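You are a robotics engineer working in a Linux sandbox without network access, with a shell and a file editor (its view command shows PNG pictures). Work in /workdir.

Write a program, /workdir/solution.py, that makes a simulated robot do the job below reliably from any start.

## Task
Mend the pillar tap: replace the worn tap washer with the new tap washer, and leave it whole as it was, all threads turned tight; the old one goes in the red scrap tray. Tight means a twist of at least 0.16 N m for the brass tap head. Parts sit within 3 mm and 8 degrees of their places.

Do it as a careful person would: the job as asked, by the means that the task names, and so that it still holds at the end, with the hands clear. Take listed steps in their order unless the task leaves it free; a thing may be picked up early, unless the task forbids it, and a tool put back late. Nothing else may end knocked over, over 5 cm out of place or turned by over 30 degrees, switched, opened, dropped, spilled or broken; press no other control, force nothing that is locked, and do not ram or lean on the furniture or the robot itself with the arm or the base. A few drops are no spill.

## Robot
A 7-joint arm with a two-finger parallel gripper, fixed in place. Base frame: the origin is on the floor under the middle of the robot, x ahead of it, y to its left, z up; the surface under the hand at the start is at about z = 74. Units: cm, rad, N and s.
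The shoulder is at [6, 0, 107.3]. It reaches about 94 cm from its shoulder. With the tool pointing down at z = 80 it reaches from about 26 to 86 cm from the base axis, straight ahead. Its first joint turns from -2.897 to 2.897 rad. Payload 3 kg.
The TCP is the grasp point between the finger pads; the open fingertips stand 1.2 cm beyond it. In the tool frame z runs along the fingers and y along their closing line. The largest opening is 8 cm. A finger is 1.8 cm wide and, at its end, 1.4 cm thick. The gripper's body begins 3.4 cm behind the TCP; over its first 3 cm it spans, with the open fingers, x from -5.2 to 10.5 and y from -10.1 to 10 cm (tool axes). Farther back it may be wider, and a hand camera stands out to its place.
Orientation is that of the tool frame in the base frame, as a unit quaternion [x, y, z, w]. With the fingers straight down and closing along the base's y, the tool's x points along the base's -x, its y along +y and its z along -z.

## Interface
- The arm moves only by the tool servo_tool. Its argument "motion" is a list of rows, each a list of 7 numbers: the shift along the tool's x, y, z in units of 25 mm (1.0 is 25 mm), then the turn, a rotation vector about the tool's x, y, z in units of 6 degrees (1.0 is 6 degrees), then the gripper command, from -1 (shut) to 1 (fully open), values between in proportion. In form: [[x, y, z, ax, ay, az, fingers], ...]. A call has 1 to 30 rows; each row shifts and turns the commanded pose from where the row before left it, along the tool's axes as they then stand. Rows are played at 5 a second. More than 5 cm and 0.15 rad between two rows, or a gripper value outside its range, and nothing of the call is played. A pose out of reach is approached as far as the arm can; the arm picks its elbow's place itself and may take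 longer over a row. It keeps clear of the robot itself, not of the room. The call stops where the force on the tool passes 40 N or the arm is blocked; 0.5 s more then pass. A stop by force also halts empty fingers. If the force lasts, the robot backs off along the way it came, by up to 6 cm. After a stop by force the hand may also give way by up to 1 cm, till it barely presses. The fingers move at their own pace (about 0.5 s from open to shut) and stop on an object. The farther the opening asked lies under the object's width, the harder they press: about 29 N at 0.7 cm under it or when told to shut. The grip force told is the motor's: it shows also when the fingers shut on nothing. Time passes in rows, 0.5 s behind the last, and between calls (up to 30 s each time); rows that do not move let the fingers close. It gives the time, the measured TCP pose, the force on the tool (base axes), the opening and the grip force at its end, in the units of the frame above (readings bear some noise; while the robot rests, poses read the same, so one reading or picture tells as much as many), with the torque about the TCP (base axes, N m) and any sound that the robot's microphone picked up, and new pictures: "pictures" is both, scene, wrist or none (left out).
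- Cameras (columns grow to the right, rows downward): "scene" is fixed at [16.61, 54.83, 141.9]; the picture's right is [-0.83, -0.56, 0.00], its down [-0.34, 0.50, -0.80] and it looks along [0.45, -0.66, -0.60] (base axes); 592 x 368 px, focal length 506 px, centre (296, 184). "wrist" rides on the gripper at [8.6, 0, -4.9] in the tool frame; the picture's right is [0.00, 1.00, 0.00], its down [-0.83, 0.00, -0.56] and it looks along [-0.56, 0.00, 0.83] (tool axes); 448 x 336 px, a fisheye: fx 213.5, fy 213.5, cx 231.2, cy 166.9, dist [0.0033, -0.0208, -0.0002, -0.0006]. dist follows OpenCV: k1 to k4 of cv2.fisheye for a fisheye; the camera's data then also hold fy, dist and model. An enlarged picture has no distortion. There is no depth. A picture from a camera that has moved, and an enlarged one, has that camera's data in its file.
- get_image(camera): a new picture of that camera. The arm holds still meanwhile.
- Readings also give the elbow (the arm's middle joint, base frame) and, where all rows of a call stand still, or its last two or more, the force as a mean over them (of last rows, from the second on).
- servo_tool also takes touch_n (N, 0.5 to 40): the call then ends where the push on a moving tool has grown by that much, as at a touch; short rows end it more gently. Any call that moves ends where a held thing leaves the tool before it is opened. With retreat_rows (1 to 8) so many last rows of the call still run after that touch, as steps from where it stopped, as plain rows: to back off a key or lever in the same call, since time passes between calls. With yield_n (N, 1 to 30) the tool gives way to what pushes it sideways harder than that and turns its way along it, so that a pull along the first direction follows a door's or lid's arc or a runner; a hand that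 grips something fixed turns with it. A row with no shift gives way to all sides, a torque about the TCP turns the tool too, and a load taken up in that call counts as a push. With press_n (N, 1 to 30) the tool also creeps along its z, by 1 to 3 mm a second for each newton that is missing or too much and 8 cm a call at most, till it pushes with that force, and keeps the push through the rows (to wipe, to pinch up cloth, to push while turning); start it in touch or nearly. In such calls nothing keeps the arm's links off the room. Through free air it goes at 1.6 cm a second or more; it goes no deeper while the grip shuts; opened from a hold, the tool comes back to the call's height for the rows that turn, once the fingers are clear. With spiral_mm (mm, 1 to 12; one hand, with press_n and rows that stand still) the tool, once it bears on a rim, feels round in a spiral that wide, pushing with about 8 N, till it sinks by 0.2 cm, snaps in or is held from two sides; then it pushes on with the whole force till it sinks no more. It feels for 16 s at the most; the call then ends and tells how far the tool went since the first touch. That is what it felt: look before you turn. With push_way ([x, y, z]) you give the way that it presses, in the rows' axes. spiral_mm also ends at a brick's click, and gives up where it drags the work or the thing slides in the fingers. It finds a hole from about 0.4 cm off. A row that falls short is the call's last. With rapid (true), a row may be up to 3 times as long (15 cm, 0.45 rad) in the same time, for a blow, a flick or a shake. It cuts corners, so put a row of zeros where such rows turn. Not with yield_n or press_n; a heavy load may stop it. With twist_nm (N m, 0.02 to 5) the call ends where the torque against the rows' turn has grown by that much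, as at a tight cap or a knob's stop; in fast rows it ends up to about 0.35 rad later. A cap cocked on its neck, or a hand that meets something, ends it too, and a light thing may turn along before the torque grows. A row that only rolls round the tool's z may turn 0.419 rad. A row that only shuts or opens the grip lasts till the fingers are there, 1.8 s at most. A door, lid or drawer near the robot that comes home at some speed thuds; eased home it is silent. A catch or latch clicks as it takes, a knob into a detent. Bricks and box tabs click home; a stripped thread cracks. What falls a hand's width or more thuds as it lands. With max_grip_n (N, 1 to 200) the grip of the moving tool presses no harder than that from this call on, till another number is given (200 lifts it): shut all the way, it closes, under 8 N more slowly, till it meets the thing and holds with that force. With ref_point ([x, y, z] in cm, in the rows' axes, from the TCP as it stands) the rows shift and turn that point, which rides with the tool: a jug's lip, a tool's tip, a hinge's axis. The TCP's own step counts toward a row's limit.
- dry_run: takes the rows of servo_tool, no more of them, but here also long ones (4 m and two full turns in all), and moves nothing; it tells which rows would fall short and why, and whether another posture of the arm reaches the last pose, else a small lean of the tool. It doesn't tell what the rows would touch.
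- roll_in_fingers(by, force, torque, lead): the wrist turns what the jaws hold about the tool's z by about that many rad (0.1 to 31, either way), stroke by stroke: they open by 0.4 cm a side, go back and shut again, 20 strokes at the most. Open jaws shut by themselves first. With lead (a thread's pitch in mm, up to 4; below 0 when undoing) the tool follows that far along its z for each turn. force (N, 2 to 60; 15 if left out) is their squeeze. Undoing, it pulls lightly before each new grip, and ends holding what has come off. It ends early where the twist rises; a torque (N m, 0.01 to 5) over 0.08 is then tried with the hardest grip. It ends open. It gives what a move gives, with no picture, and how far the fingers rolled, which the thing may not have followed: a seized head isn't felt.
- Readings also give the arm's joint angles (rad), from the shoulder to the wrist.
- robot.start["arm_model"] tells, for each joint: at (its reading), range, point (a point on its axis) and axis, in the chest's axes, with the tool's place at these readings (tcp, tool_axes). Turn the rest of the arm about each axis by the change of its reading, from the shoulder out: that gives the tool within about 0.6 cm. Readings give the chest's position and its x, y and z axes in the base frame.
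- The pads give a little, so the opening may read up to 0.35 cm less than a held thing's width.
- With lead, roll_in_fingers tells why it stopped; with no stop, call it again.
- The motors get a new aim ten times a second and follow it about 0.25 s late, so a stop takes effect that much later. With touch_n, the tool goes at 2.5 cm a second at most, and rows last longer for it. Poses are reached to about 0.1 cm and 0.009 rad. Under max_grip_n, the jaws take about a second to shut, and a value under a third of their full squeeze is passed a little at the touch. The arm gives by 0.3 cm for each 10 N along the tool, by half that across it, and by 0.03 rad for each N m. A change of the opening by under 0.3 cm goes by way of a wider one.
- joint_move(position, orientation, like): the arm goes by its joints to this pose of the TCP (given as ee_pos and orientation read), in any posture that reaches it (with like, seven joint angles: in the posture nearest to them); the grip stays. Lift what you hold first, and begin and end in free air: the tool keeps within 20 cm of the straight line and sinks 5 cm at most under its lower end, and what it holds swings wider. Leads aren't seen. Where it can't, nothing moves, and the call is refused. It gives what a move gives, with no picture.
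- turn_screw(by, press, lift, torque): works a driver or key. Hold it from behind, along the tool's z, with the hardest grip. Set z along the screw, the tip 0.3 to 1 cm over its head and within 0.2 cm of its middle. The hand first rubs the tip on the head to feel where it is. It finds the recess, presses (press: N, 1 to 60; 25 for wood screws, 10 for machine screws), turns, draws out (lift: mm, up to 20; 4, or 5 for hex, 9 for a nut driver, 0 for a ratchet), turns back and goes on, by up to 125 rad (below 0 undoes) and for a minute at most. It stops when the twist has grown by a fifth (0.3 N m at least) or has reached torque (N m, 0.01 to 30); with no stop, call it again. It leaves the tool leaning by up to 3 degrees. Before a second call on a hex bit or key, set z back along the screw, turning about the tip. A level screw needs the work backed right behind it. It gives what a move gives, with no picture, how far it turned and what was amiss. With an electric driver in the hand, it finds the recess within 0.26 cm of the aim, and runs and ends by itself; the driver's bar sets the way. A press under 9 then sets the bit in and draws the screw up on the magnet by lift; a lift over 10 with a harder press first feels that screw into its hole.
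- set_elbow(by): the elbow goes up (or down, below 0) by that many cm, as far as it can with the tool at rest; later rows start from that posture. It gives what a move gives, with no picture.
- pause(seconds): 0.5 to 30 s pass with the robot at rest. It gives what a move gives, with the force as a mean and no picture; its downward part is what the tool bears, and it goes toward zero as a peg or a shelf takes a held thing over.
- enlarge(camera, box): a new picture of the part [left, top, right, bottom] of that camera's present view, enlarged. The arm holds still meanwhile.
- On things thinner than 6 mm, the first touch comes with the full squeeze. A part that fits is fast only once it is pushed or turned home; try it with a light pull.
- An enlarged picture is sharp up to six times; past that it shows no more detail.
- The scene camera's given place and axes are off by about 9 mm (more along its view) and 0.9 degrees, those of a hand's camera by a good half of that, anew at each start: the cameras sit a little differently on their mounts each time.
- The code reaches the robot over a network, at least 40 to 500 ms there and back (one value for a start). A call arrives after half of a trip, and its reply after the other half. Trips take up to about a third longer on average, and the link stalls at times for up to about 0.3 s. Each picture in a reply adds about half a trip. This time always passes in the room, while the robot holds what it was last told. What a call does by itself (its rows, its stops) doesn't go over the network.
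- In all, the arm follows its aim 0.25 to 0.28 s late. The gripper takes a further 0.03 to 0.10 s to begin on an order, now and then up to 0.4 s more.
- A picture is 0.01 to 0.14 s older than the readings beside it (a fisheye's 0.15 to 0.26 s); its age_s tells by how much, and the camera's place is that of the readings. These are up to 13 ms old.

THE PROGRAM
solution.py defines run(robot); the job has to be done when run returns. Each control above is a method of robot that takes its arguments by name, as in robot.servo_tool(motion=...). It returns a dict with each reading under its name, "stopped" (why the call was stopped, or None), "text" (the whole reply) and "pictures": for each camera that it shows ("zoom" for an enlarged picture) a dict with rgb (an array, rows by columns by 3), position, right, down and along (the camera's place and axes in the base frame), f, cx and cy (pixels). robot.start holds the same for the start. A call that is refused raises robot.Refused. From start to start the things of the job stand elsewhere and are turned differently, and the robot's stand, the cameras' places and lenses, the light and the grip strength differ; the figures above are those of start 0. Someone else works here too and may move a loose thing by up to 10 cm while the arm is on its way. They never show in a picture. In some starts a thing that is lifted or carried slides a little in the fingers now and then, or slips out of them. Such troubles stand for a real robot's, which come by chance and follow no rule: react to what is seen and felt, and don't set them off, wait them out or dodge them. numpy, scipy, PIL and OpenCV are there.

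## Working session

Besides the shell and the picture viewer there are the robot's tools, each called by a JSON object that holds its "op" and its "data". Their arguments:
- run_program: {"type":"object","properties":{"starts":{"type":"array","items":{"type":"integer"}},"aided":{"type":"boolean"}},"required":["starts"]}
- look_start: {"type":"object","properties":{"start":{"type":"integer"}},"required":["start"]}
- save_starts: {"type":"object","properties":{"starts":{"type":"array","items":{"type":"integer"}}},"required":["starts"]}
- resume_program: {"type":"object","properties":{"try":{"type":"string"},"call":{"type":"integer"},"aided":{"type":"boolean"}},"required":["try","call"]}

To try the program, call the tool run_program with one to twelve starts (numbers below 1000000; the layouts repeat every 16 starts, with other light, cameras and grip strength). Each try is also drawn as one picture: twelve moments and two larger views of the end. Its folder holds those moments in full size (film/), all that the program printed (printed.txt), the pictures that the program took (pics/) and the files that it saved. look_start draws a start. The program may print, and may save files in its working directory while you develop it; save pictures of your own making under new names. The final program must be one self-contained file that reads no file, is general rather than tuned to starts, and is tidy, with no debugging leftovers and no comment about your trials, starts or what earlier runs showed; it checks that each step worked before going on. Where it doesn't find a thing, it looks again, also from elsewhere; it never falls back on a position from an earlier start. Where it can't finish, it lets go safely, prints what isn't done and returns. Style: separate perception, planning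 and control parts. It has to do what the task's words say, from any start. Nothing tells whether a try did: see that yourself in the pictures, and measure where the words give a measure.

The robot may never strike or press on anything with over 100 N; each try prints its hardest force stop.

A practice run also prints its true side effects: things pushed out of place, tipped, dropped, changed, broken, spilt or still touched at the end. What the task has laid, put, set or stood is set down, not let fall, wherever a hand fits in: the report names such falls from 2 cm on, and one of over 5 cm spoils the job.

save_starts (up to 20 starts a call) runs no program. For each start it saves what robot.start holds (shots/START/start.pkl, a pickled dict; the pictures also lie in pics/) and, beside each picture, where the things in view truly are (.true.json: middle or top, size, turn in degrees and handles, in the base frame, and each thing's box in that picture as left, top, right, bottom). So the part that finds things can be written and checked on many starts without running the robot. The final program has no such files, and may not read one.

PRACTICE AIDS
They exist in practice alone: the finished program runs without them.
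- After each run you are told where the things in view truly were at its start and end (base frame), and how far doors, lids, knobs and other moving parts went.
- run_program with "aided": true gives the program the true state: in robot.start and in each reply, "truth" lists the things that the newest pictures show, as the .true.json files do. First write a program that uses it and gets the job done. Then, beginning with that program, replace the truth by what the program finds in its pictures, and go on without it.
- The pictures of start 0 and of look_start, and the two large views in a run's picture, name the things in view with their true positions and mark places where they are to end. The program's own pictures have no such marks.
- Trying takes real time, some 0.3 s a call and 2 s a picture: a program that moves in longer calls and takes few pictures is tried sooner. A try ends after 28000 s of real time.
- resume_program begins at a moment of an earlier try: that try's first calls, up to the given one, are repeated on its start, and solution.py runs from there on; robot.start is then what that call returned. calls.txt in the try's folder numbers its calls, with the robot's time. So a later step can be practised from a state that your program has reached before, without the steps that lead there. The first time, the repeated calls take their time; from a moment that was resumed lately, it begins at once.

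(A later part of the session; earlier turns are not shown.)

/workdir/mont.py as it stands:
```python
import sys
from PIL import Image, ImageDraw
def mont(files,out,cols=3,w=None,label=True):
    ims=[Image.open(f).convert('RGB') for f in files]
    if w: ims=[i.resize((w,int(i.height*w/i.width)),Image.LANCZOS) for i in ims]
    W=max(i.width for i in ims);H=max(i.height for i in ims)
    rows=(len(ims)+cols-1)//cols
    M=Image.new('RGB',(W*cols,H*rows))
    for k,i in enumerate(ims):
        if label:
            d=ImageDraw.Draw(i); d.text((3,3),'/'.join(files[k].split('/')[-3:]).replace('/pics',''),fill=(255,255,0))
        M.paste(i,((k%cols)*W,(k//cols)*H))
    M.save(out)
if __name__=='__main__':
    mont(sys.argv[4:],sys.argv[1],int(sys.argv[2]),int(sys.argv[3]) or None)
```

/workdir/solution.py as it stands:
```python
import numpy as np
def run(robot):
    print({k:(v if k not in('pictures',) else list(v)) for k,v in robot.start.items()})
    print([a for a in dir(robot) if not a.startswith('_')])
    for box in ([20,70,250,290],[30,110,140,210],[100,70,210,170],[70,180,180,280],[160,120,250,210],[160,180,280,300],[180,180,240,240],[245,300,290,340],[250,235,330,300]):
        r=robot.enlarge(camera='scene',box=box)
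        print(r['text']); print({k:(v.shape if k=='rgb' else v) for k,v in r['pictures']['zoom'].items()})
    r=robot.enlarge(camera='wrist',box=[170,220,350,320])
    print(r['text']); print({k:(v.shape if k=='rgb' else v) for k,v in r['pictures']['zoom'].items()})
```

View /workdir/tmp/m.png

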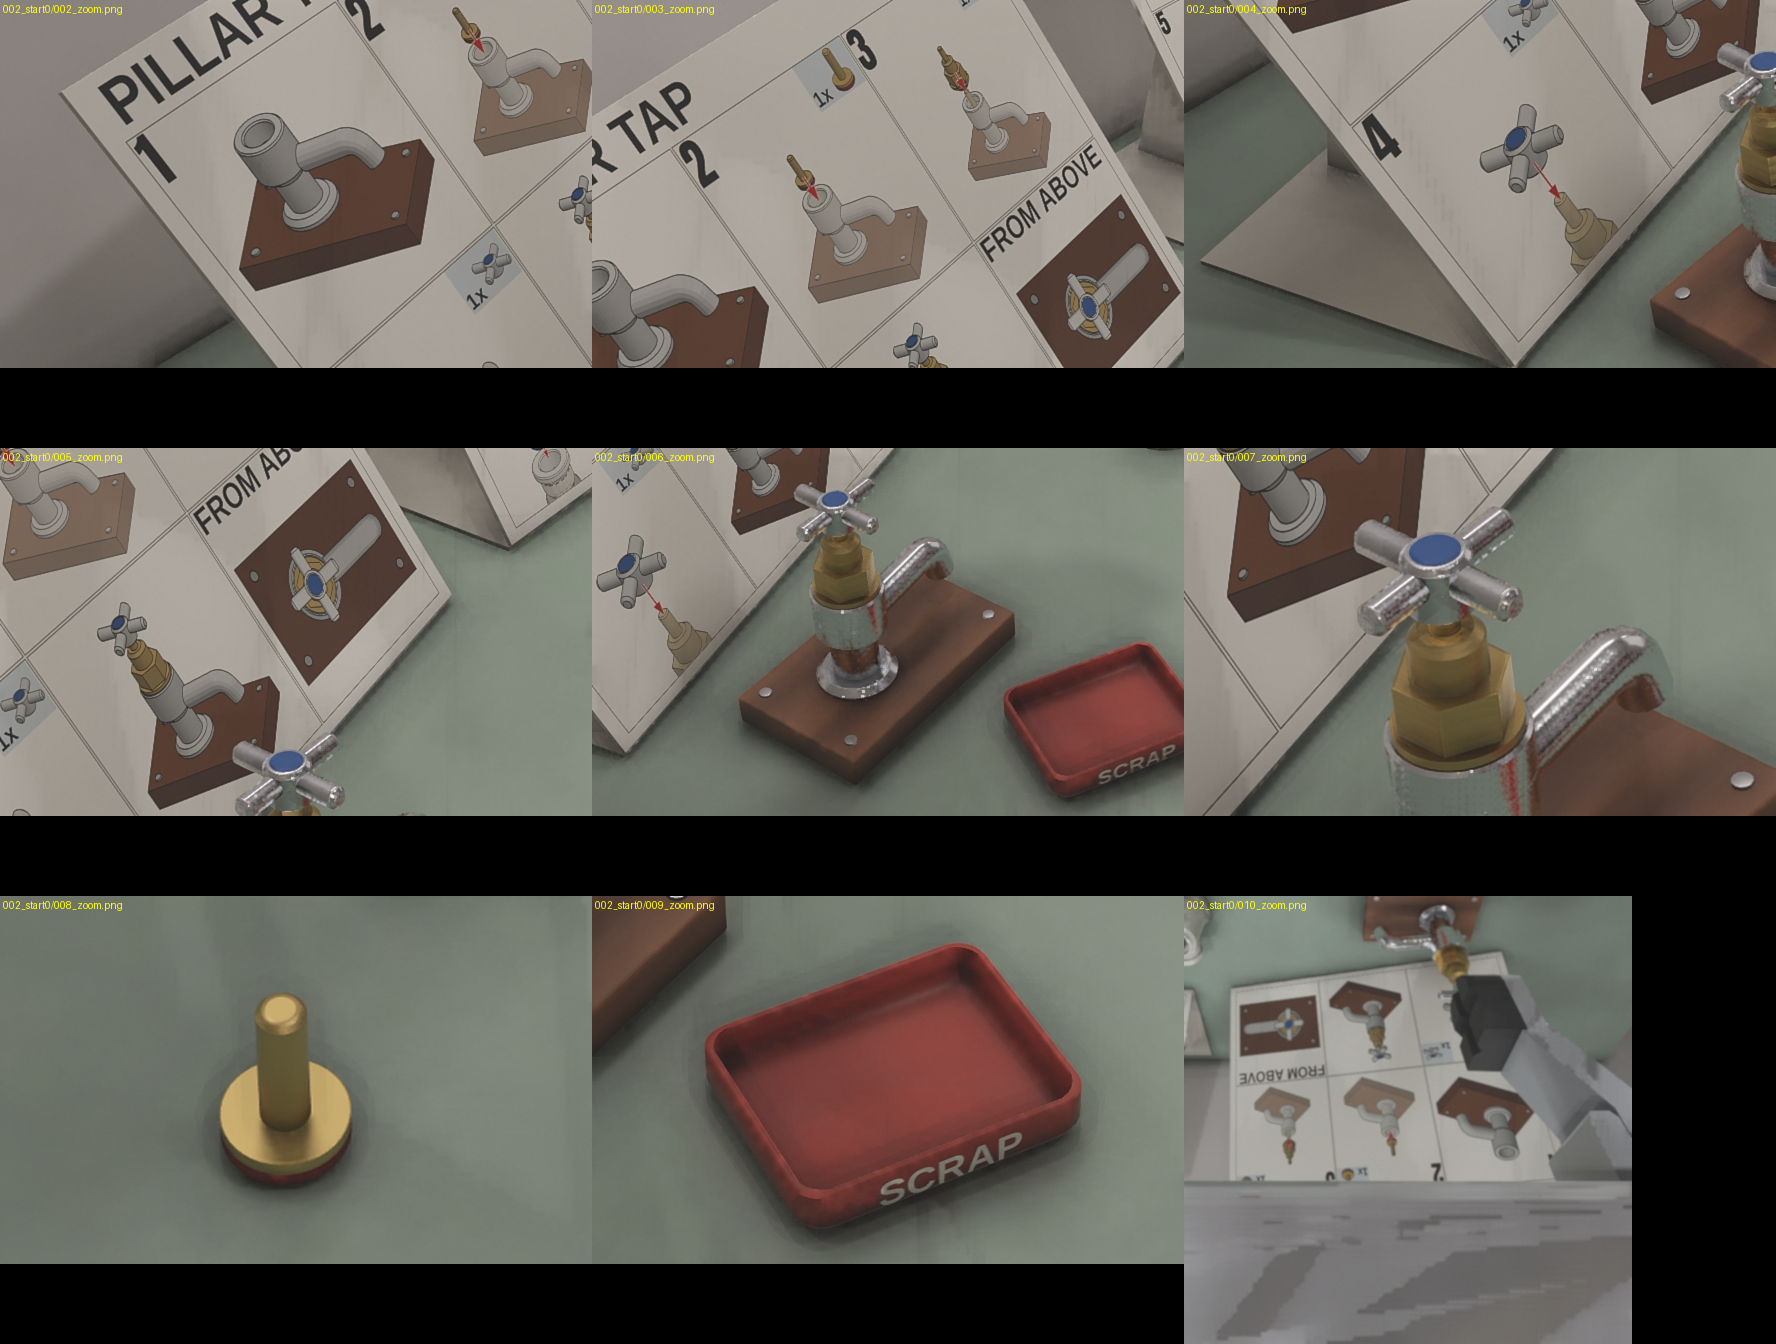

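View /workdir/tmp/m2.png

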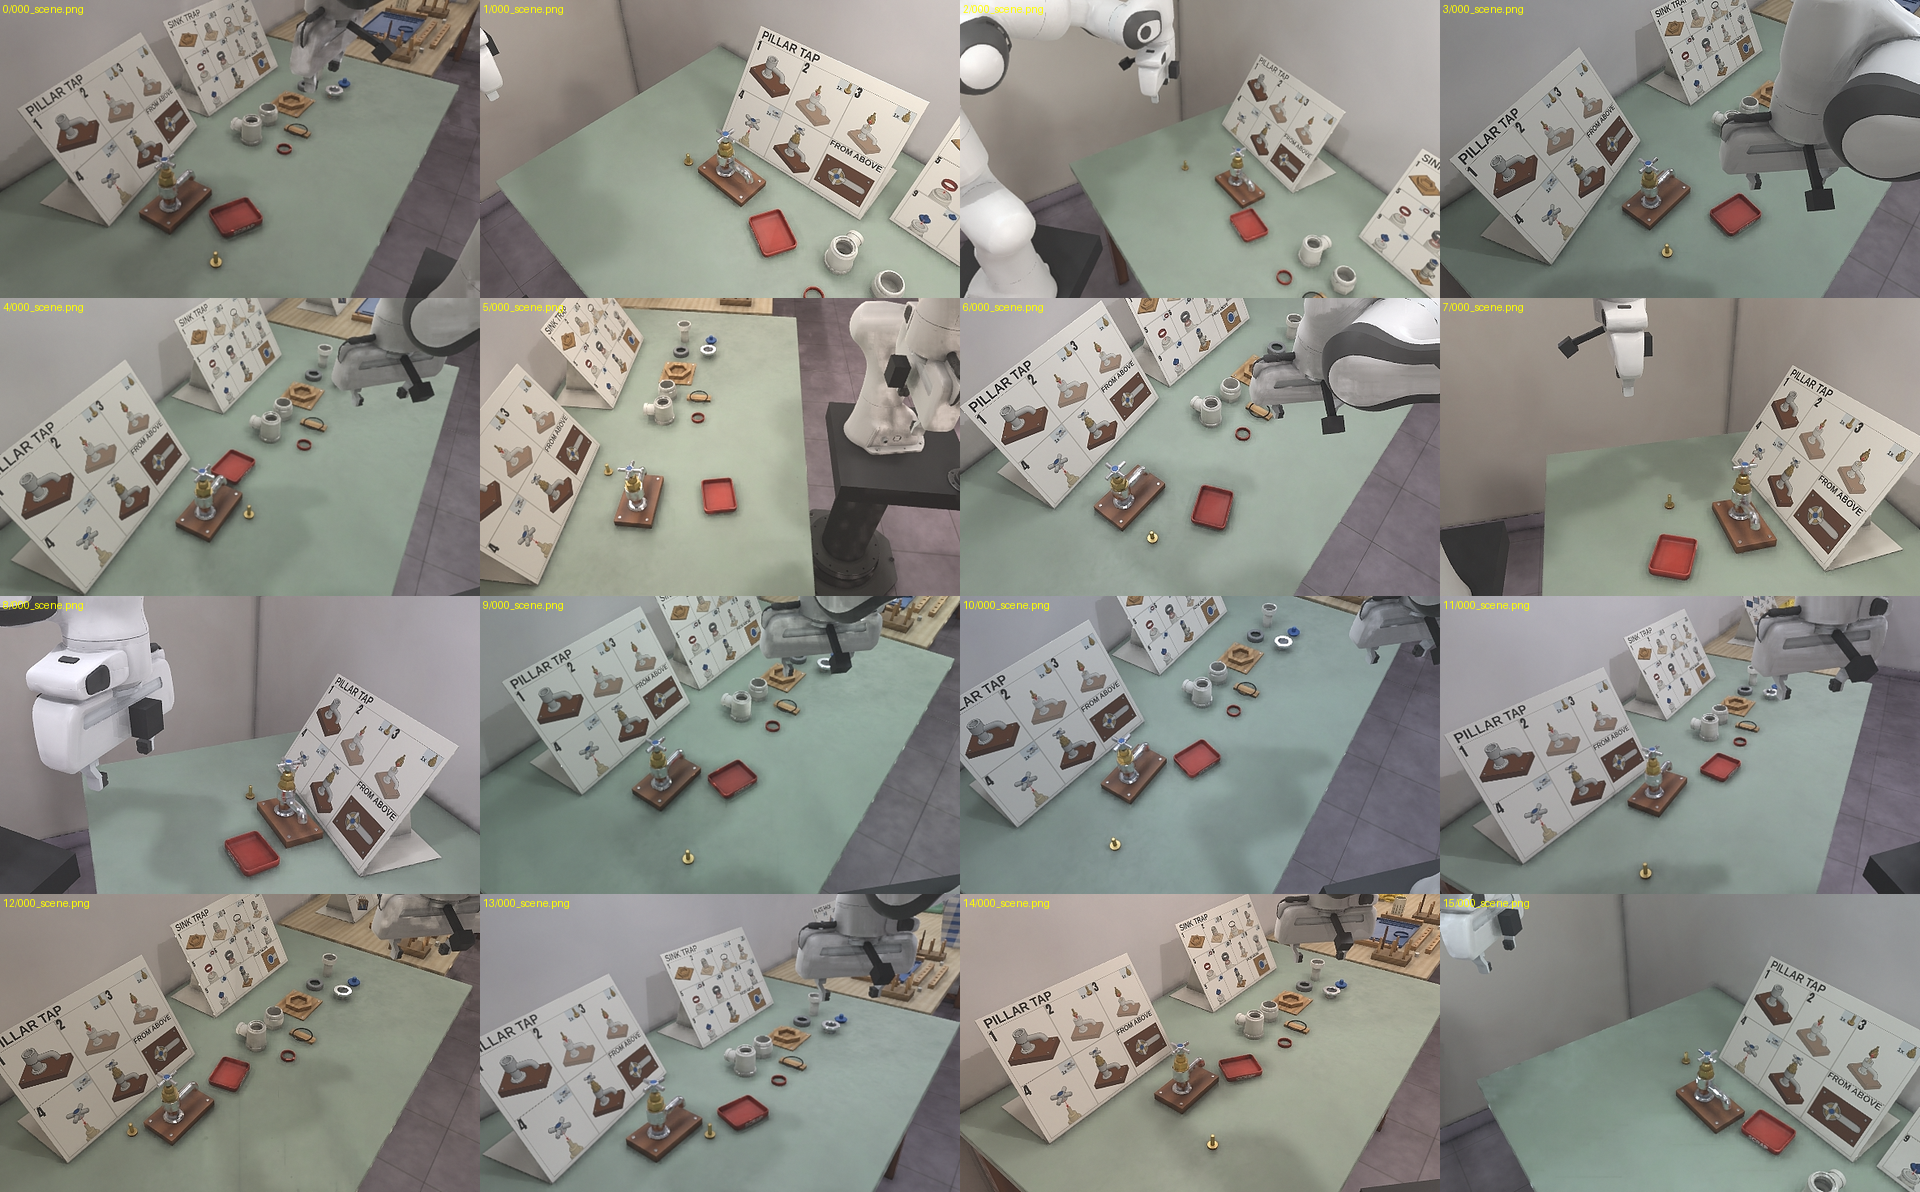

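View /workdir/tmp/m3.png

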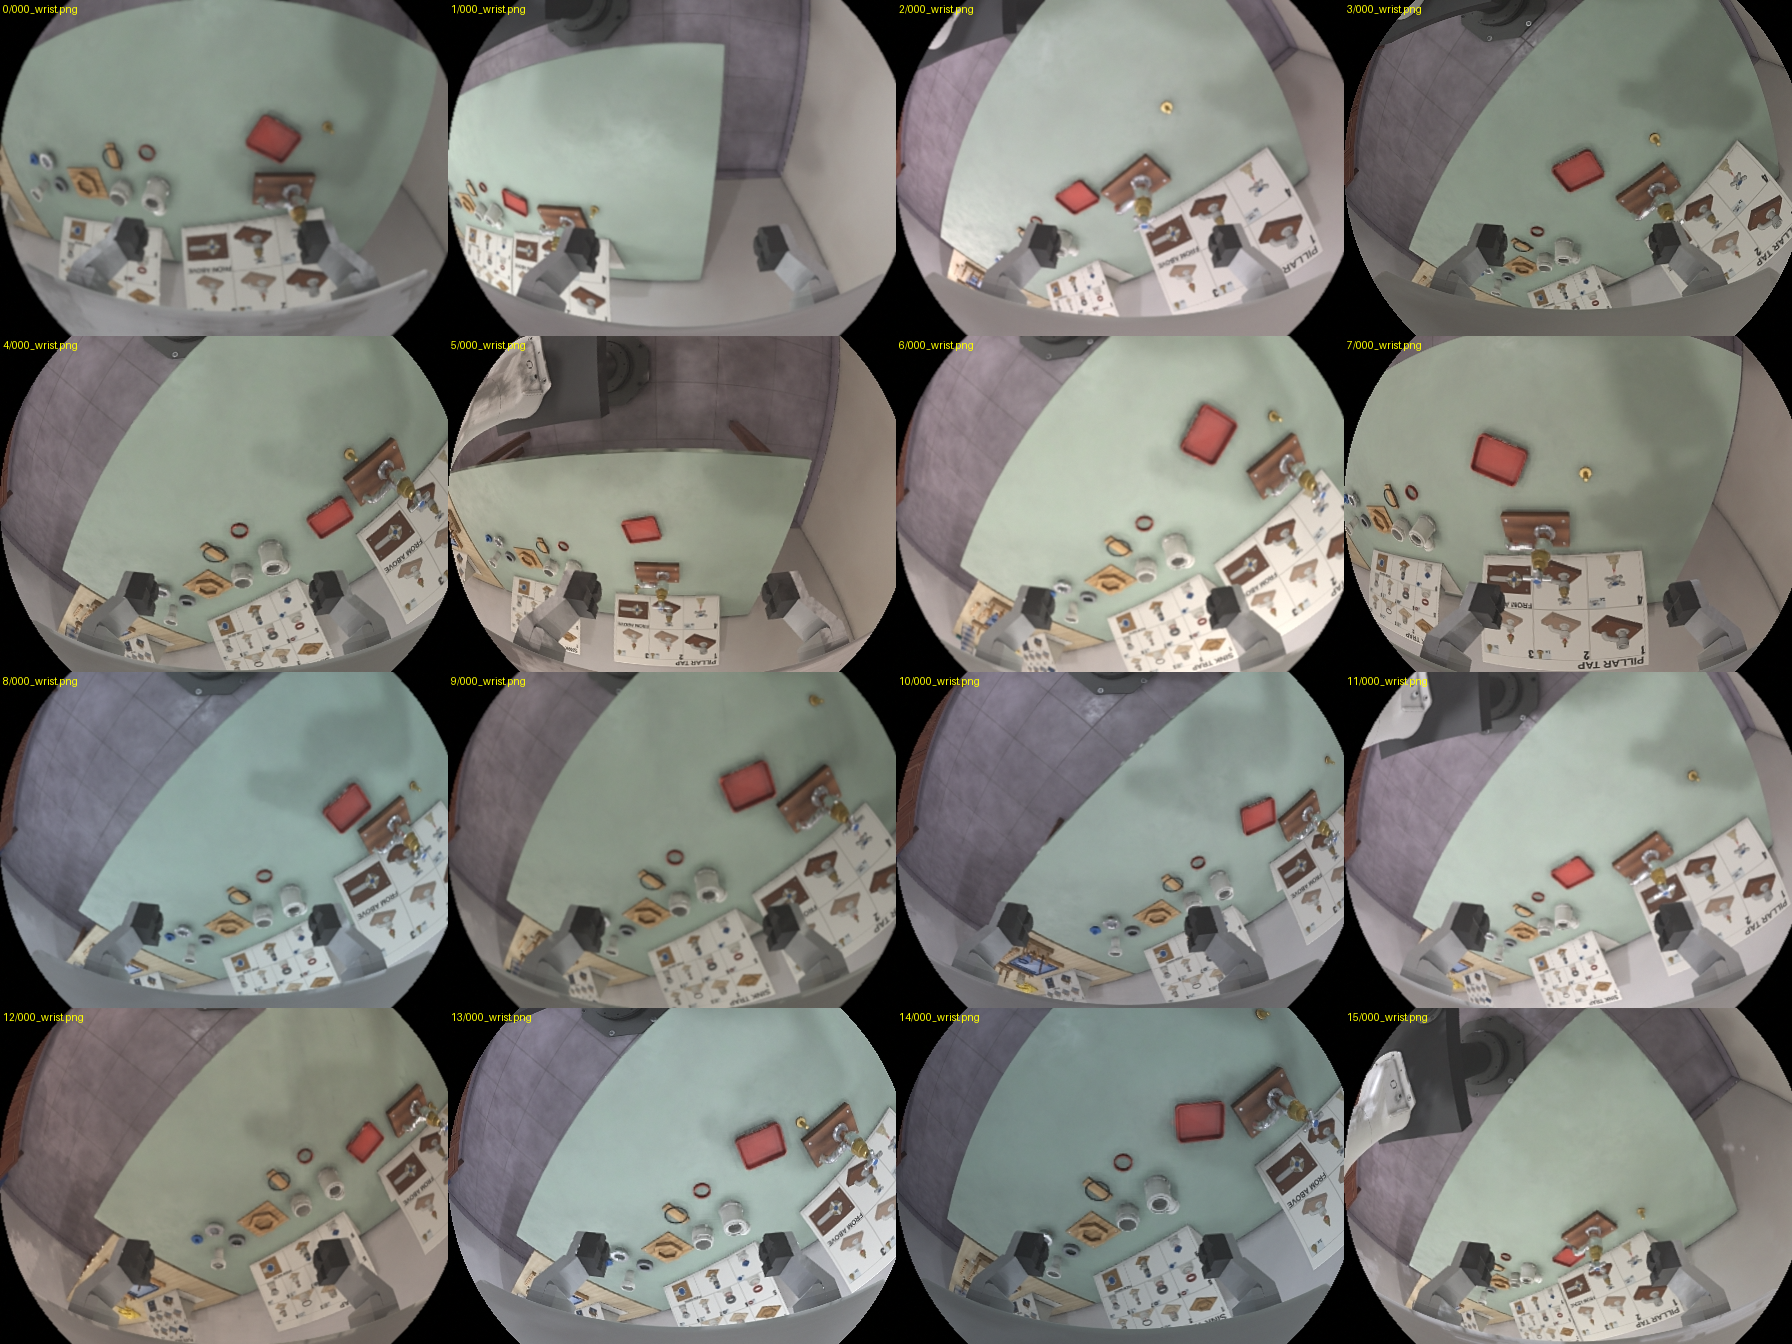

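```bash
cd /workdir; cat > tmp/t.py <<'EOF'
import json,pickle,numpy as np
for s in range(16):
    d=pickle.load(open(f'shots/{s}/start.pkl','rb'))
    T={}
    for c in('scene','wrist'):
        for t in json.load(open(f'shots/{s}/pics/000_{c}.true.json'))['things']: T[t['name']]=t
    print(s,d['ee_pos'],d['orientation'],d['chest position'],np.round(d['pictures']['scene']['position']),round(d['pictures']['scene']['f']),d['pictures']['scene']['rgb'].shape, round(d['pictures']['wrist']['f']),d['pictures']['wrist']['rgb'].shape)
    for n in('new tap washer','brass tap head','cross handle','red scrap tray'):
        t=T.get(n)
        print('    ',n,t and (t['centre'],t['size'],t['yaw'],t['foot_top_z']))
    print('    ',[n for n in T])
print(d['pictures']['wrist'].keys())
EOF
python3 tmp/t.py
```

```text
0 [41.45, -6.66, 109.14] [0.0, 1.0, 0.0, 0.0] [0.02, 0.02, 107.31] [ 17.  55. 142.] 506 (368, 592, 3) 214 (336, 448, 3)
     new tap washer ([49.8, 14.9, 75.7], [2.3, 2.3, 3.4], 68.0, [74.0, 77.4])
     brass tap head ([66.8, 9.0, 85.1], [3.8, 3.8, 6.2], -90.0, [82.0, 88.2])
     cross handle ([66.8, 9.0, 88.2], [5.6, 5.6, 1.9], -90.0, [87.2, 89.1])
     red scrap tray ([53.3, 2.9, 74.9], [10.0, 8.0, 1.8], -118.0, [74.0, 75.8])
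     ['new tap washer', 'brass tap head', 'cross handle', 'scrap tray', 'red scrap tray', 'red seal', 'trap body']
1 [32.39, 45.65, 106.51] [0.0, 1.0, 0.0, 0.0] [-0.0, 0.0, 107.31] [ 22. -29. 157.] 506 (368, 592, 3) 214 (336, 448, 3)
     new tap washer ([62.8, 23.5, 75.7], [2.3, 2.3, 3.4], -51.0, [74.0, 77.4])
     brass tap head ([66.8, 14.0, 85.1], [3.8, 3.8, 6.2], -90.0, [82.0, 88.2])
     cross handle ([66.8, 14.0, 88.2], [5.6, 5.6, 1.9], -90.0, [87.2, 89.1])
     red scrap tray None
     ['new tap washer', 'brass tap head', 'cross handle', 'scrap tray']
2 [29.07, 47.21, 109.43] [0.0, 1.0, 0.0, 0.0] [-0.02, -0.02, 107.31] [ 59. -45. 168.] 506 (368, 592, 3) 214 (336, 448, 3)
     new tap washer ([33.6, 54.4, 75.7], [2.3, 2.3, 3.4], -133.0, [74.0, 77.4])
     brass tap head ([51.5, 50.1, 85.1], [3.8, 3.8, 6.2], -45.0, [82.0, 88.2])
     cross handle ([51.5, 50.1, 88.2], [5.6, 5.6, 1.9], -45.0, [87.2, 89.1])
     red scrap tray None
     ['new tap washer', 'brass tap head', 'cross handle', 'scrap tray']
3 [34.83, 36.92, 108.63] [0.0, 1.0, 0.0, 0.0] [0.01, 0.0, 107.29] [ -4.  56. 153.] 506 (368, 592, 3) 214 (336, 448, 3)
     new tap washer ([45.3, 54.3, 75.7], [2.3, 2.3, 3.4], 79.0, [74.0, 77.4])
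     brass tap head ([58.5, 57.1, 85.1], [3.8, 3.8, 6.2], -45.0, [82.0, 88.2])
     cross handle ([58.5, 57.1, 88.2], [5.6, 5.6, 1.9], -45.0, [87.2, 89.1])
     red scrap tray ([53.7, 37.7, 74.9], [10.0, 8.0, 1.8], -59.0, [74.0, 75.8])
     ['new tap washer', 'brass tap head', 'cross handle', 'scrap tray', 'red scrap tray']
4 [41.68, 20.48, 105.84] [0.0, 1.0, 0.0, 0.0] [-0.0, 0.0, 107.29] [-13.  64. 149.] 506 (368, 592, 3) 214 (336, 448, 3)
     new tap washer ([45.9, 43.9, 75.7], [2.3, 2.3, 3.4], -61.0, [74.0, 77.4])
     brass tap head ([47.9, 53.6, 85.1], [3.8, 3.8, 6.2], -45.0, [82.0, 88.2])
     cross handle ([47.9, 53.6, 88.2], [5.6, 5.6, 1.9], -45.0, [87.2, 89.1])
     red scrap tray ([61.6, 43.3, 74.9], [10.0, 8.0, 1.8], -49.0, [74.0, 75.8])
     ['new tap washer', 'brass tap head', 'cross handle', 'scrap tray', 'red seal', 'trap body', 'red scrap tray', 'black sealing ring', 'seal rest']
5 [16.29, 39.25, 115.55] [0.0, 1.0, 0.0, 0.0] [0.0, -0.01, 107.29] [ 42.  92. 156.] 500 (368, 592, 3) 214 (336, 448, 3)
     new tap washer ([77.5, 23.4, 75.7], [2.3, 2.3, 3.4], -39.0, [74.0, 77.4])
     brass tap head ([66.8, 34.0, 85.1], [3.8, 3.8, 6.2], -90.0, [82.0, 88.2])
     cross handle ([66.8, 34.0, 88.2], [5.6, 5.6, 1.9], -90.0, [87.2, 89.1])
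     red scrap tray None
     ['new tap washer', 'brass tap head', 'cross handle', 'scrap tray']
6 [43.58, 32.59, 107.61] [0.0, 1.0, 0.0, 0.0] [0.01, 0.0, 107.3] [ -2.  57. 160.] 506 (368, 592, 3) 214 (336, 448, 3)
     new tap washer ([38.4, 61.8, 75.7], [2.3, 2.3, 3.4], -128.0, [74.0, 77.4])
     brass tap head ([47.9, 67.7, 85.1], [3.8, 3.8, 6.2], -45.0, [82.0, 88.2])
     cross handle ([47.9, 67.7, 88.2], [5.6, 5.6, 1.9], -45.0, [87.2, 89.1])
     red scrap tray ([44.2, 47.5, 74.9], [10.0, 8.0, 1.8], -23.0, [74.0, 75.8])
     ['new tap washer', 'brass tap head', 'cross handle', 'scrap tray', 'red scrap tray', 'red seal', 'trap body', 'black sealing ring', 'seal rest']
7 [43.91, 16.34, 106.68] [0.0, 1.0, 0.0, 0.0] [0.0, 0.0, 107.3] [ 35. -55. 133.] 491 (368, 592, 3) 214 (336, 448, 3)
     new tap washer ([53.0, 17.7, 75.7], [2.3, 2.3, 3.4], -16.0, [74.0, 77.4])
     brass tap head ([66.8, 9.0, 85.1], [3.8, 3.8, 6.2], -90.0, [82.0, 88.2])
     cross handle ([66.8, 9.0, 88.2], [5.6, 5.6, 1.9], -90.0, [87.2, 89.1])
     red scrap tray ([49.8, 1.2, 74.9], [10.0, 8.0, 1.8], -117.0, [74.0, 75.8])
     ['new tap washer', 'brass tap head', 'cross handle', 'scrap tray', 'red scrap tray']
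8 [40.74, 10.54, 107.39] [0.0, 1.0, 0.0, 0.0] [0.0, 0.0, 107.3] [ 70. -25. 132.] 506 (368, 592, 3) 214 (336, 448, 3)
     new tap washer ([41.3, 54.6, 75.7], [2.3, 2.3, 3.4], 171.0, [74.0, 77.4])
     brass tap head ([51.5, 50.1, 85.1], [3.8, 3.8, 6.2], -45.0, [82.0, 88.2])
     cross handle ([51.5, 50.1, 88.2], [5.6, 5.6, 1.9], -45.0, [87.2, 89.1])
     red scrap tray ([49.2, 35.3, 74.9], [10.0, 8.0, 1.8], -40.0, [74.0, 75.8])
     ['new tap washer', 'brass tap head', 'cross handle', 'scrap tray', 'red scrap tray', 'red seal']
9 [42.49, 23.43, 108.5] [0.0, 1.0, 0.0, 0.0] [-0.0, -0.0, 107.3] [-18.  51. 150.] 506 (368, 592, 3) 214 (336, 448, 3)
     new tap washer ([27.9, 49.4, 75.7], [2.3, 2.3, 3.4], 52.0, [74.0, 77.4])
     brass tap head ([47.9, 53.6, 85.1], [3.8, 3.8, 6.2], -45.0, [82.0, 88.2])
     cross handle ([47.9, 53.6, 88.2], [5.6, 5.6, 1.9], -45.0, [87.2, 89.1])
     red scrap tray ([47.5, 36.7, 74.9], [10.0, 8.0, 1.8], -63.0, [74.0, 75.8])
     ['new tap washer', 'brass tap head', 'cross handle', 'scrap tray', 'red scrap tray', 'red seal', 'trap body']
10 [41.65, 5.51, 111.41] [0.0, 1.0, 0.0, 0.0] [0.02, -0.01, 107.31] [-11.  54. 158.] 506 (368, 592, 3) 214 (336, 448, 3)
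     new tap washer ([34.7, 62.3, 75.7], [2.3, 2.3, 3.4], -127.0, [74.0, 77.4])
     brass tap head ([51.5, 57.1, 85.1], [3.8, 3.8, 6.2], -45.0, [82.0, 88.2])
     cross handle ([51.5, 57.1, 88.2], [5.6, 5.6, 1.9], -45.0, [87.2, 89.1])
     red scrap tray None
     ['new tap washer', 'brass tap head', 'cross handle', 'scrap tray']
11 [21.69, 40.64, 113.4] [0.0, 1.0, 0.0, 0.0] [0.0, 0.02, 107.31] [-26.  77. 138.] 477 (368, 592, 3) 214 (336, 448, 3)
     new tap washer ([25.8, 68.1, 75.7], [2.3, 2.3, 3.4], 27.0, [74.0, 77.4])
     brass tap head ([47.9, 60.7, 85.1], [3.8, 3.8, 6.2], -45.0, [82.0, 88.2])
     cross handle ([47.9, 60.7, 88.2], [5.6, 5.6, 1.9], -45.0, [87.2, 89.1])
     red scrap tray None
     ['new tap washer', 'brass tap head', 'cross handle', 'scrap tray']
12 [51.54, 7.82, 114.9] [0.0, 1.0, 0.0, 0.0] [0.0, 0.0, 107.29] [-10.  50. 152.] 506 (368, 592, 3) 214 (336, 448, 3)
     new tap washer ([49.5, 66.8, 75.7], [2.3, 2.3, 3.4], 49.0, [74.0, 77.4])
     brass tap head ([51.5, 57.1, 85.1], [3.8, 3.8, 6.2], -45.0, [82.0, 88.2])
     cross handle ([51.5, 57.1, 88.2], [5.6, 5.6, 1.9], -45.0, [87.2, 89.1])
     red scrap tray None
     ['new tap washer', 'brass tap head', 'cross handle', 'scrap tray']
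13 [39.59, 28.02, 107.91] [0.0, 1.0, 0.0, 0.0] [-0.01, -0.01, 107.29] [-23.  61. 135.] 506 (368, 592, 3) 214 (336, 448, 3)
     new tap washer ([43.8, 53.2, 75.7], [2.3, 2.3, 3.4], -37.0, [74.0, 77.4])
     brass tap head ([44.4, 64.2, 85.1], [3.8, 3.8, 6.2], -45.0, [82.0, 88.2])
     cross handle ([44.4, 64.2, 88.2], [5.6, 5.6, 1.9], -45.0, [87.2, 89.1])
     red scrap tray ([49.7, 44.7, 74.9], [10.0, 8.0, 1.8], -62.0, [74.0, 75.8])
     ['new tap washer', 'brass tap head', 'cross handle', 'scrap tray', 'red scrap tray', 'red seal', 'trap body', 'black sealing ring', 'seal rest']
14 [49.97, 22.89, 108.35] [0.0, 1.0, 0.0, 0.0] [0.0, 0.01, 107.31] [-28.  57. 144.] 506 (368, 592, 3) 214 (336, 448, 3)
     new tap washer ([30.6, 48.6, 75.7], [2.3, 2.3, 3.4], -93.0, [74.0, 77.4])
     brass tap head ([47.9, 53.6, 85.1], [3.8, 3.8, 6.2], -45.0, [82.0, 88.2])
     cross handle ([47.9, 53.6, 88.2], [5.6, 5.6, 1.9], -45.0, [87.2, 89.1])
     red scrap tray ([55.2, 37.4, 74.9], [10.0, 8.0, 1.8], -80.0, [74.0, 75.8])
     ['new tap washer', 'brass tap head', 'cross handle', 'scrap tray', 'red seal', 'red scrap tray', 'trap body', 'black sealing ring', 'seal rest', 'trap bottom']
15 [8.32, 48.07, 112.41] [0.0, 1.0, 0.0, 0.0] [0.0, -0.0, 107.31] [ 50. -16. 148.] 506 (368, 592, 3) 214 (336, 448, 3)
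     new tap washer ([41.9, 67.2, 75.7], [2.3, 2.3, 3.4], -18.0, [74.0, 77.4])
     brass tap head ([47.9, 53.6, 85.1], [3.8, 3.8, 6.2], -45.0, [82.0, 88.2])
     cross handle ([47.9, 53.6, 88.2], [5.6, 5.6, 1.9], -45.0, [87.2, 89.1])
     red scrap tray None
     ['new tap washer', 'brass tap head', 'cross handle', 'scrap tray']
dict_keys(['position', 'right', 'down', 'along', 'f', 'cx', 'cy', 'fy', 'dist', 'model', 'age_s', 'rgb'])
```

View /workdir/runs/002_start0/film.png

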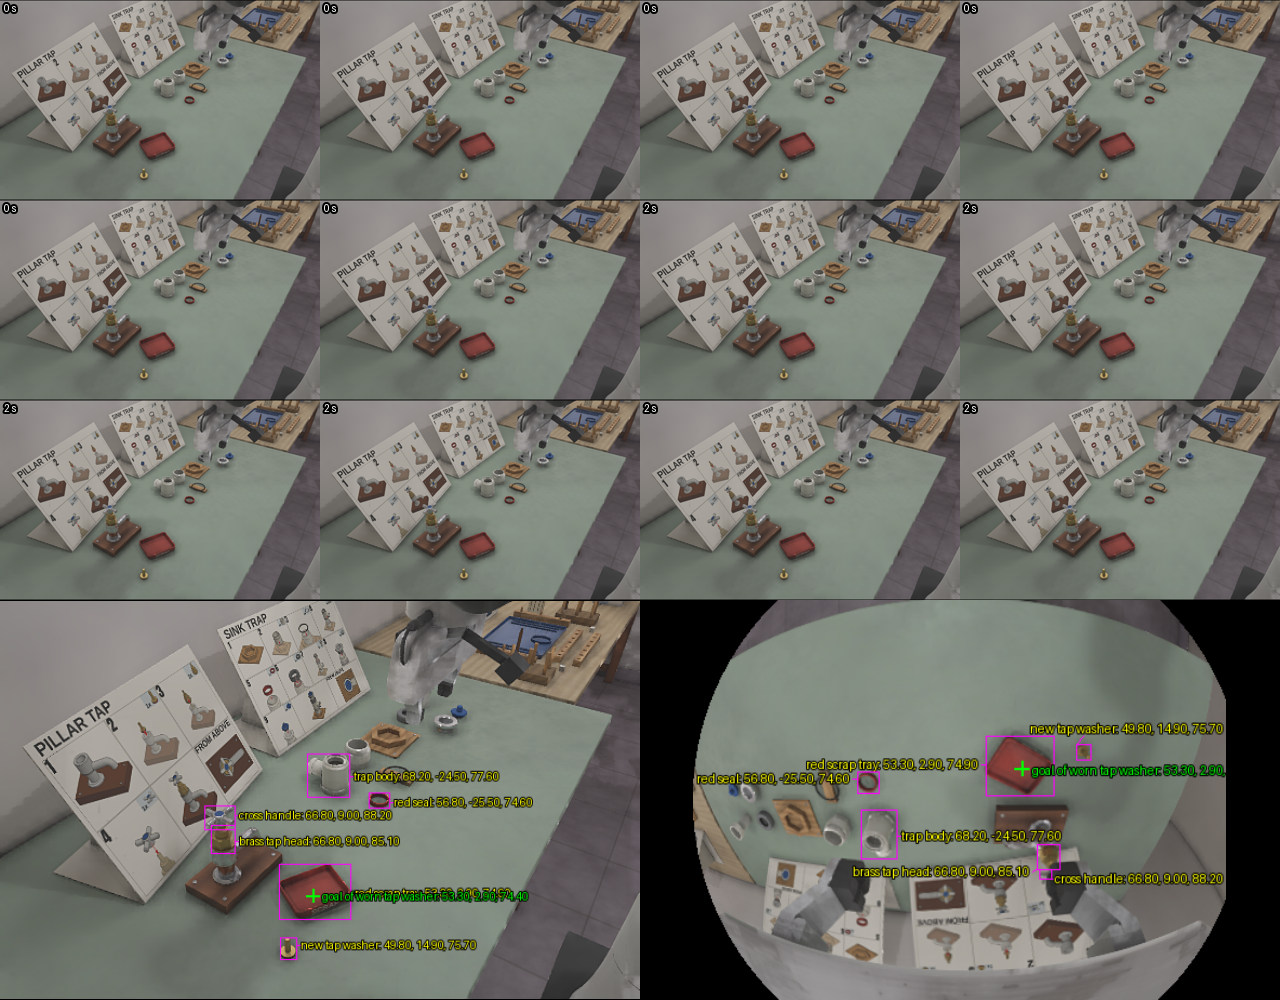

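```bash
cd /workdir; mkdir -p dev; cat > dev/lib0.py <<'EOF'
import numpy as np, pickle
from scipy.spatial.transform import Rotation as Rot
np.set_printoptions(precision=3,suppress=True,linewidth=200)
def down(yaw):
    """tool down; yaw = direction the camera looks along (tool -x)"""
    c,s=np.cos(yaw),np.sin(yaw)
    return np.array([[-c,-s,0],[-s,c,0],[0,0,-1.]])
class Arm:
    def __init__(s,robot):
        s.r=robot; s.last=robot.start; s.g=1.0; s.shots=[]
    @property
    def p(s): return np.array(s.last['ee_pos'])
    @property
    def R(s): return Rot.from_quat(s.last['orientation']).as_matrix()
    def log(s,tag):
        l=s.last
        R=s.R
        extra=[x for x in l['text'].split('\n') if x.split(':')[0] not in('t','ee_pos','orientation','force','wrist_torque','width','finger_force','joint angles','elbow','chest position','chest axes')]
        print(f"{tag:10s} t={l['t']:.1f} p={s.p} yaw={np.degrees(np.arctan2(-R[1,0],-R[0,0])):.1f} z={R[:2,2]} F={l['force']} T={l['wrist_torque']} w={l['width']} g={l['finger_force']} stop={l['stopped']}",extra)
    def call(s,name,tag=None,**k):
        s.last=getattr(s.r,name)(**k); s.log(tag or name); return s.last
    def rows(s,p,R,step=4.0,astep=0.13,g=None):
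        g=s.g if g is None else g
        p0,R0=s.p,s.R
        rv=Rot.from_matrix(R0.T@R).as_rotvec()
        n=int(max(1,np.ceil(np.linalg.norm(p-p0)/step),np.ceil(np.linalg.norm(rv)/astep)))
        out=[];Rk=R0
        for k in range(n):
            d=Rk.T@(p-p0)/n
            out.append([*(d/2.5),*(rv/n/np.radians(6)),g])
            Rk=Rk@Rot.from_rotvec(rv/n).as_matrix()
        return [[float(x) for x in r] for r in out]
    def move(s,p,R=None,step=4.0,g=None,hold=0,tag='move',**k):
        R=s.R if R is None else R
        if g is not None: s.g=g
        rows=s.rows(np.array(p,float),R,step)+[[0,0,0,0,0,0,s.g]]*hold
        while rows:
            s.call('servo_tool',tag,motion=rows[:30],**k); rows=rows[30:]
            if s.last['stopped']: break
        return s.last
    def grip(s,w,n=3,**k):
        s.g=float(np.clip(w/4-1,-1,1))
        return s.call('servo_tool','grip',motion=[[0,0,0,0,0,0,s.g]]*n,**k)
    def truth(s,name):
        for t in s.last.get('truth',[]):
            if t['name']==name: return t
    def keep(s,pic,tag):
        s.shots.append(dict(pic=pic,tag=tag,p=s.p,R=s.R,w=s.last['width']))
    def pic(s,cam='wrist',tag=''):
        r=s.r.get_image(camera=cam); s.keep(r['pictures'][cam],tag); 
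        if 'truth' in r: print('   truth',[(t['name'],t.get('centre'),t.get('yaw'),t.get('tilt'),t.get('foot_top_z')) for t in r['truth'] if 'tap' in t['name'] or 'handle' in t['name']])
        return r['pictures'][cam]
    def wrist_px(s,P):
        w=s.r.start['pictures']['wrist'] if 'wrist' in s.r.start.get('pictures',{}) else dict(f=213.5,cx=231.2,cy=166.9,dist=[0.0033,-0.0208,-0.0002,-0.0006])
        q=s.R.T@(np.array(P)-s.p)-np.array([8.6,0,-4.9])
        c=np.array([[0,1,0],[-.8278,0,-.561],[-.561,0,.8278]])@q
        r=np.hypot(c[0],c[1]); th=np.arctan2(r,c[2]); k=w['dist']
        td=th*(1+k[0]*th**2+k[1]*th**4+k[2]*th**6+k[3]*th**8)
        return np.array([w['cx'],w['cy']])+w['f']*td*c[:2]/max(r,1e-9), np.linalg.norm(c)
    def zoom(s,P,half,tag=''):
        uv,d=s.wrist_px(P); h=213.5*half/d
        box=[int(max(0,uv[0]-h)),int(max(0,uv[1]-h)),int(min(447,uv[0]+h)),int(min(335,uv[1]+h))]
        r=s.r.enlarge(camera='wrist',box=box); s.keep(r['pictures']['zoom'],tag); s.shots[-1]['box']=box
        return r['pictures']['zoom']
    def szoom(s,P,half,cam,tag=''):
        q=np.array(P)-cam['position']; z=q@cam['along']
        u=cam['cx']+cam['f']*(q@cam['right'])/z; v=cam['cy']+cam['f']*(q@cam['down'])/z; h=cam['f']*half/z
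        r=s.r.enlarge(camera='scene',box=[int(u-h),int(v-h),int(u+h),int(v+h)]); s.keep(r['pictures']['zoom'],tag)
    def save(s):
        pickle.dump(s.shots,open('shots.pkl','wb'))
SC0=dict(position=np.array([16.61,54.83,141.9]),right=np.array([-0.8278,-0.5611,0.0]),down=np.array([-0.3365,0.4964,-0.8002]),along=np.array([0.449,-0.6624,-0.5997]),f=505.5,cx=296.,cy=184.)
EOF
cat > dev/e1.py <<'EOF'
def run(robot):
    a=Arm(robot)
    T=np.array([66.8,9.0,0])
    a.move([58,9,104],down(0)); a.pic()
    a.move([58,9,104],down(0))
    a.move(T+[0,0,98],down(0)); a.pic(); a.zoom(T+[0,0,87],5)
    a.move(T+[0,0,92],down(0)); a.pic(); a.zoom(T+[0,0,87],5)
    a.move(T+[0,0,92],down(0.9)); a.zoom(T+[0,0,87],5)
    a.move(T+[0,0,92],down(-0.9)); a.zoom(T+[0,0,87],5)
    a.move(T+[-7,0,94],down(0));
    a.move(T+[-7,0,85],down(0)); a.pic(); a.zoom(T+[0,0,84],6)
    a.move(T+[-7,0,94],down(0));
    a.grip(0); a.pic(); a.zoom(a.p,3)
    a.grip(3); a.zoom(a.p,3)
    a.save()
EOF
cat dev/lib0.py dev/e1.py > solution.py
```

```text
(no output)
```

{"op": "run_program", "data": {"starts": [0], "aided": true}}

```text
start 0: the program ran to its end; ended at 21 s after 23 calls; force stops 0; side effects: none; picture: runs/003_start0/film.png
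truly, at the start (base frame, cm): new tap washer middle [49.8, 14.9, 75.7], turned 68.0 degrees; brass tap head middle [66.8, 9.0, 85.1], turned -90.0 degrees; cross handle middle [66.8, 9.0, 88.2], turned -90.0 degrees; scrap tray top [53.3, 2.9, 74.4], turned -118.0 degrees; red scrap tray middle [53.3, 2.9, 74.9], turned -118.0 degrees; red seal middle [56.8, -25.5, 74.6], turned -90.0 degrees; trap body middle [68.2, -24.5, 77.6], turned 0.0 degrees
truly, at the end (base frame, cm): new tap washer middle [49.8, 14.9, 75.7], turned 68.0 degrees; brass tap head middle [66.8, 9.0, 85.1], turned -90.0 degrees; cross handle middle [66.8, 9.0, 88.2], turned -90.0 degrees; scrap tray top [53.3, 2.9, 74.4], turned -118.0 degrees; red scrap tray middle [53.3, 2.9, 74.9], turned -118.0 degrees; tap leaflet middle [88.3, 1.8, 87.3], turned -78.0 degrees; trap body middle [68.2, -24.5, 77.6], turned 0.0 degrees; red seal middle [56.8, -25.5, 74.6], turned -90.0 degrees
[82.0, 88.2]), ('cross handle', [66.8, 9.0, 88.2], -90.0, 0, [87.2, 89.1]), ('tap leaflet', [88.3, 1.8, 87.3], -78.0, 0, [74.0, 100.5])]
move       t=6.8 p=[66.83  8.77 92.41] yaw=0.1 z=[0. 0.] F=[0.6, 0.2, 1.4] T=[0.0, 0.02, -0.01] w=7.99 g=0.0 stop=None ["joints allow a turn about the tool's z of: [2.443, -4.363]"]
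   truth [('new tap washer', [49.8, 14.9, 75.7], 68.0, 0, [74.0, 77.4]), ('brass tap head', [66.8, 9.0, 85.1], -90.0, 0, [82.0, 88.2]), ('cross handle', [66.8, 9.0, 88.2], -90.0, 0, [87.2, 89.1]), ('tap leaflet', [88.3, 1.8, 87.3], -78.0, 0, [74.0, 100.5])]
move       t=9.2 p=[67.03  8.93 91.94] yaw=51.6 z=[0.005 0.003] F=[0.2, -0.4, 0.8] T=[0.0, -0.02, 0.01] w=7.99 g=0.0 stop=None ["joints allow a turn about the tool's z of: [2.967, -3.491]"]
move       t=12.8 p=[66.82  8.97 92.01] yaw=-51.8 z=[-0.004 -0.003] F=[-1.0, -0.6, 0.3] T=[0.02, 0.02, 0.01] w=7.99 g=0.1 stop=None ["joints allow a turn about the tool's z of: [1.047, -5.236]"]
move       t=15.0 p=[59.8   9.05 93.83] yaw=0.3 z=[0.002 0.   ] F=[1.1, -0.3, 0.0] T=[-0.02, 0.0, 0.02] w=7.99 g=0.1 stop=None ["joints allow a turn about the tool's z of: [1.92, -4.363]"]
move       t=16.2 p=[59.64  9.03 84.96] yaw=-0.5 z=[-0.004 -0.002] F=[-0.5, 0.3, 0.7] T=[0.0, -0.03, 0.01] w=7.99 g=0.1 stop=None ["joints allow a turn about the tool's z of: [2.618, -4.538]"]
   truth [('new tap washer', [49.8, 14.9, 75.7], 68.0, 0, [74.0, 77.4]), ('brass tap head', [66.8, 9.0, 85.1], -90.0, 0, [82.0, 88.2]), ('cross handle', [66.8, 9.0, 88.2], -90.0, 0, [87.2, 89.1]), ('tap leaflet', [88.3, 1.8, 87.3], -78.0, 0, [74.0, 100.5])]
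move       t=17.8 p=[59.84  9.05 93.92] yaw=0.1 z=[0.006 0.004] F=[0.2, -0.8, -0.3] T=[-0.01, 0.03, 0.03] w=7.99 g=0.0 stop=None ["joints allow a turn about the tool's z of: [1.92, -4.363]"]
grip       t=19.4 p=[59.85  9.09 93.94] yaw=0.1 z=[0.006 0.004] F=[0.1, 0.5, -0.8] T=[-0.03, -0.02, 0.03] w=0.0 g=23.0 stop=None ['mean force: [-0.04, -0.1, 0.01]', "joints allow a turn about the tool's z of: [1.92, -4.363]"]
   truth [('new tap washer', [49.8, 14.9, 75.7], 68.0, 0, [74.0, 77.4]), ('brass tap head', [66.8, 9.0, 85.1], -90.0, 0, [82.0, 88.2]), ('cross handle', [66.8, 9.0, 88.2], -90.0, 0, [87.2, 89.1]), ('tap leaflet', [88.3, 1.8, 87.3], -78.0, 0, [74.0, 100.5])]
grip       t=21.1 p=[59.85  9.09 93.94] yaw=0.1 z=[0.006 0.004] F=[0.4, 0.1, 0.8] T=[0.01, -0.04, 0.0] w=2.98 g=0.0 stop=None ['mean force: [-0.15, -0.34, 0.2]', "joints allow a turn about the tool's z of: [1.92, -4.363]"]
```

```bash
cd /workdir; ls runs/003_start0 runs/003_start0/pics; grep -v truth runs/003_start0/printed.txt | head -8; python3 mont.py tmp/m.png 4 0 $(ls runs/003_start0/pics/*.png | tail -n +3); cat runs/003_start0/pics/00[4-8]*.json
```

```text
runs/003_start0:
calls.txt
film
film.png
pics
printed.txt
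shots.pkl
solution.py

runs/003_start0/pics:
000_scene.json
000_scene.png
000_wrist.json
000_wrist.png
002_wrist.json
002_wrist.png
006_wrist.json
006_wrist.png
007_zoom.json
007_zoom.png
009_wrist.json
009_wrist.png
010_zoom.json
010_zoom.png
012_zoom.json
012_zoom.png
015_zoom.json
015_zoom.png
018_wrist.json
018_wrist.png
019_zoom.json
019_zoom.png
023_wrist.json
023_wrist.png
024_zoom.json
024_zoom.png
026_zoom.json
026_zoom.png
move       t=2.6 p=[ 57.81   9.18 104.3 ] yaw=-0.0 z=[0. 0.] F=[-0.2, 0.2, 1.6] T=[0.0, 0.0, -0.02] w=7.99 g=0.0 stop=None ["joints allow a turn about the tool's z of: [1.745, -3.665]"]
move       t=4.3 p=[ 58.04   9.01 103.83] yaw=-0.0 z=[0. 0.] F=[0.3, -0.3, 0.2] T=[-0.04, 0.02, -0.03] w=7.99 g=0.0 stop=None ["joints allow a turn about the tool's z of: [1.745, -3.665]"]
move       t=5.5 p=[66.72  9.14 97.53] yaw=-0.0 z=[-0.004  0.   ] F=[0.5, 0.8, 0.6] T=[0.0, -0.01, 0.0] w=7.99 g=0.1 stop=None ["joints allow a turn about the tool's z of: [1.92, -4.363]"]
move       t=6.8 p=[66.83  8.77 92.41] yaw=0.1 z=[0. 0.] F=[0.6, 0.2, 1.4] T=[0.0, 0.02, -0.01] w=7.99 g=0.0 stop=None ["joints allow a turn about the tool's z of: [2.443, -4.363]"]
move       t=9.2 p=[67.03  8.93 91.94] yaw=51.6 z=[0.005 0.003] F=[0.2, -0.4, 0.8] T=[0.0, -0.02, 0.01] w=7.99 g=0.0 stop=None ["joints allow a turn about the tool's z of: [2.967, -3.491]"]
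move       t=12.8 p=[66.82  8.97 92.01] yaw=-51.8 z=[-0.004 -0.003] F=[-1.0, -0.6, 0.3] T=[0.02, 0.02, 0.01] w=7.99 g=0.1 stop=None ["joints allow a turn about the tool's z of: [1.047, -5.236]"]
move       t=15.0 p=[59.8   9.05 93.83] yaw=0.3 z=[0.002 0.   ] F=[1.1, -0.3, 0.0] T=[-0.02, 0.0, 0.02] w=7.99 g=0.1 stop=None ["joints allow a turn about the tool's z of: [1.92, -4.363]"]
move       t=16.2 p=[59.64  9.03 84.96] yaw=-0.5 z=[-0.004 -0.002] F=[-0.5, 0.3, 0.7] T=[0.0, -0.03, 0.01] w=7.99 g=0.1 stop=None ["joints allow a turn about the tool's z of: [2.618, -4.538]"]
{"position": [58.09, 9.18, 102.43], "right": [-0.0022, 1.0, -0.0002], "down": [0.8289, 0.0019, 0.5593], "along": [0.5593, 0.001, -0.8289], "f": 213.5, "cx": 231.2, "cy": 166.9, "fy": 213.5, "dist": [0.0033, -0.0208, -0.0002, -0.0006], "model": "fisheye", "age_s": 0.197}{"position": [58.09, 9.15, 102.41], "right": [-0.002, 1.0, -0.0001], "down": [0.8282, 0.0017, 0.5604], "along": [0.5604, 0.0011, -0.8282], "f": 739.3, "cx": 232.6, "cy": 293.4, "age_s": 0.19}
```

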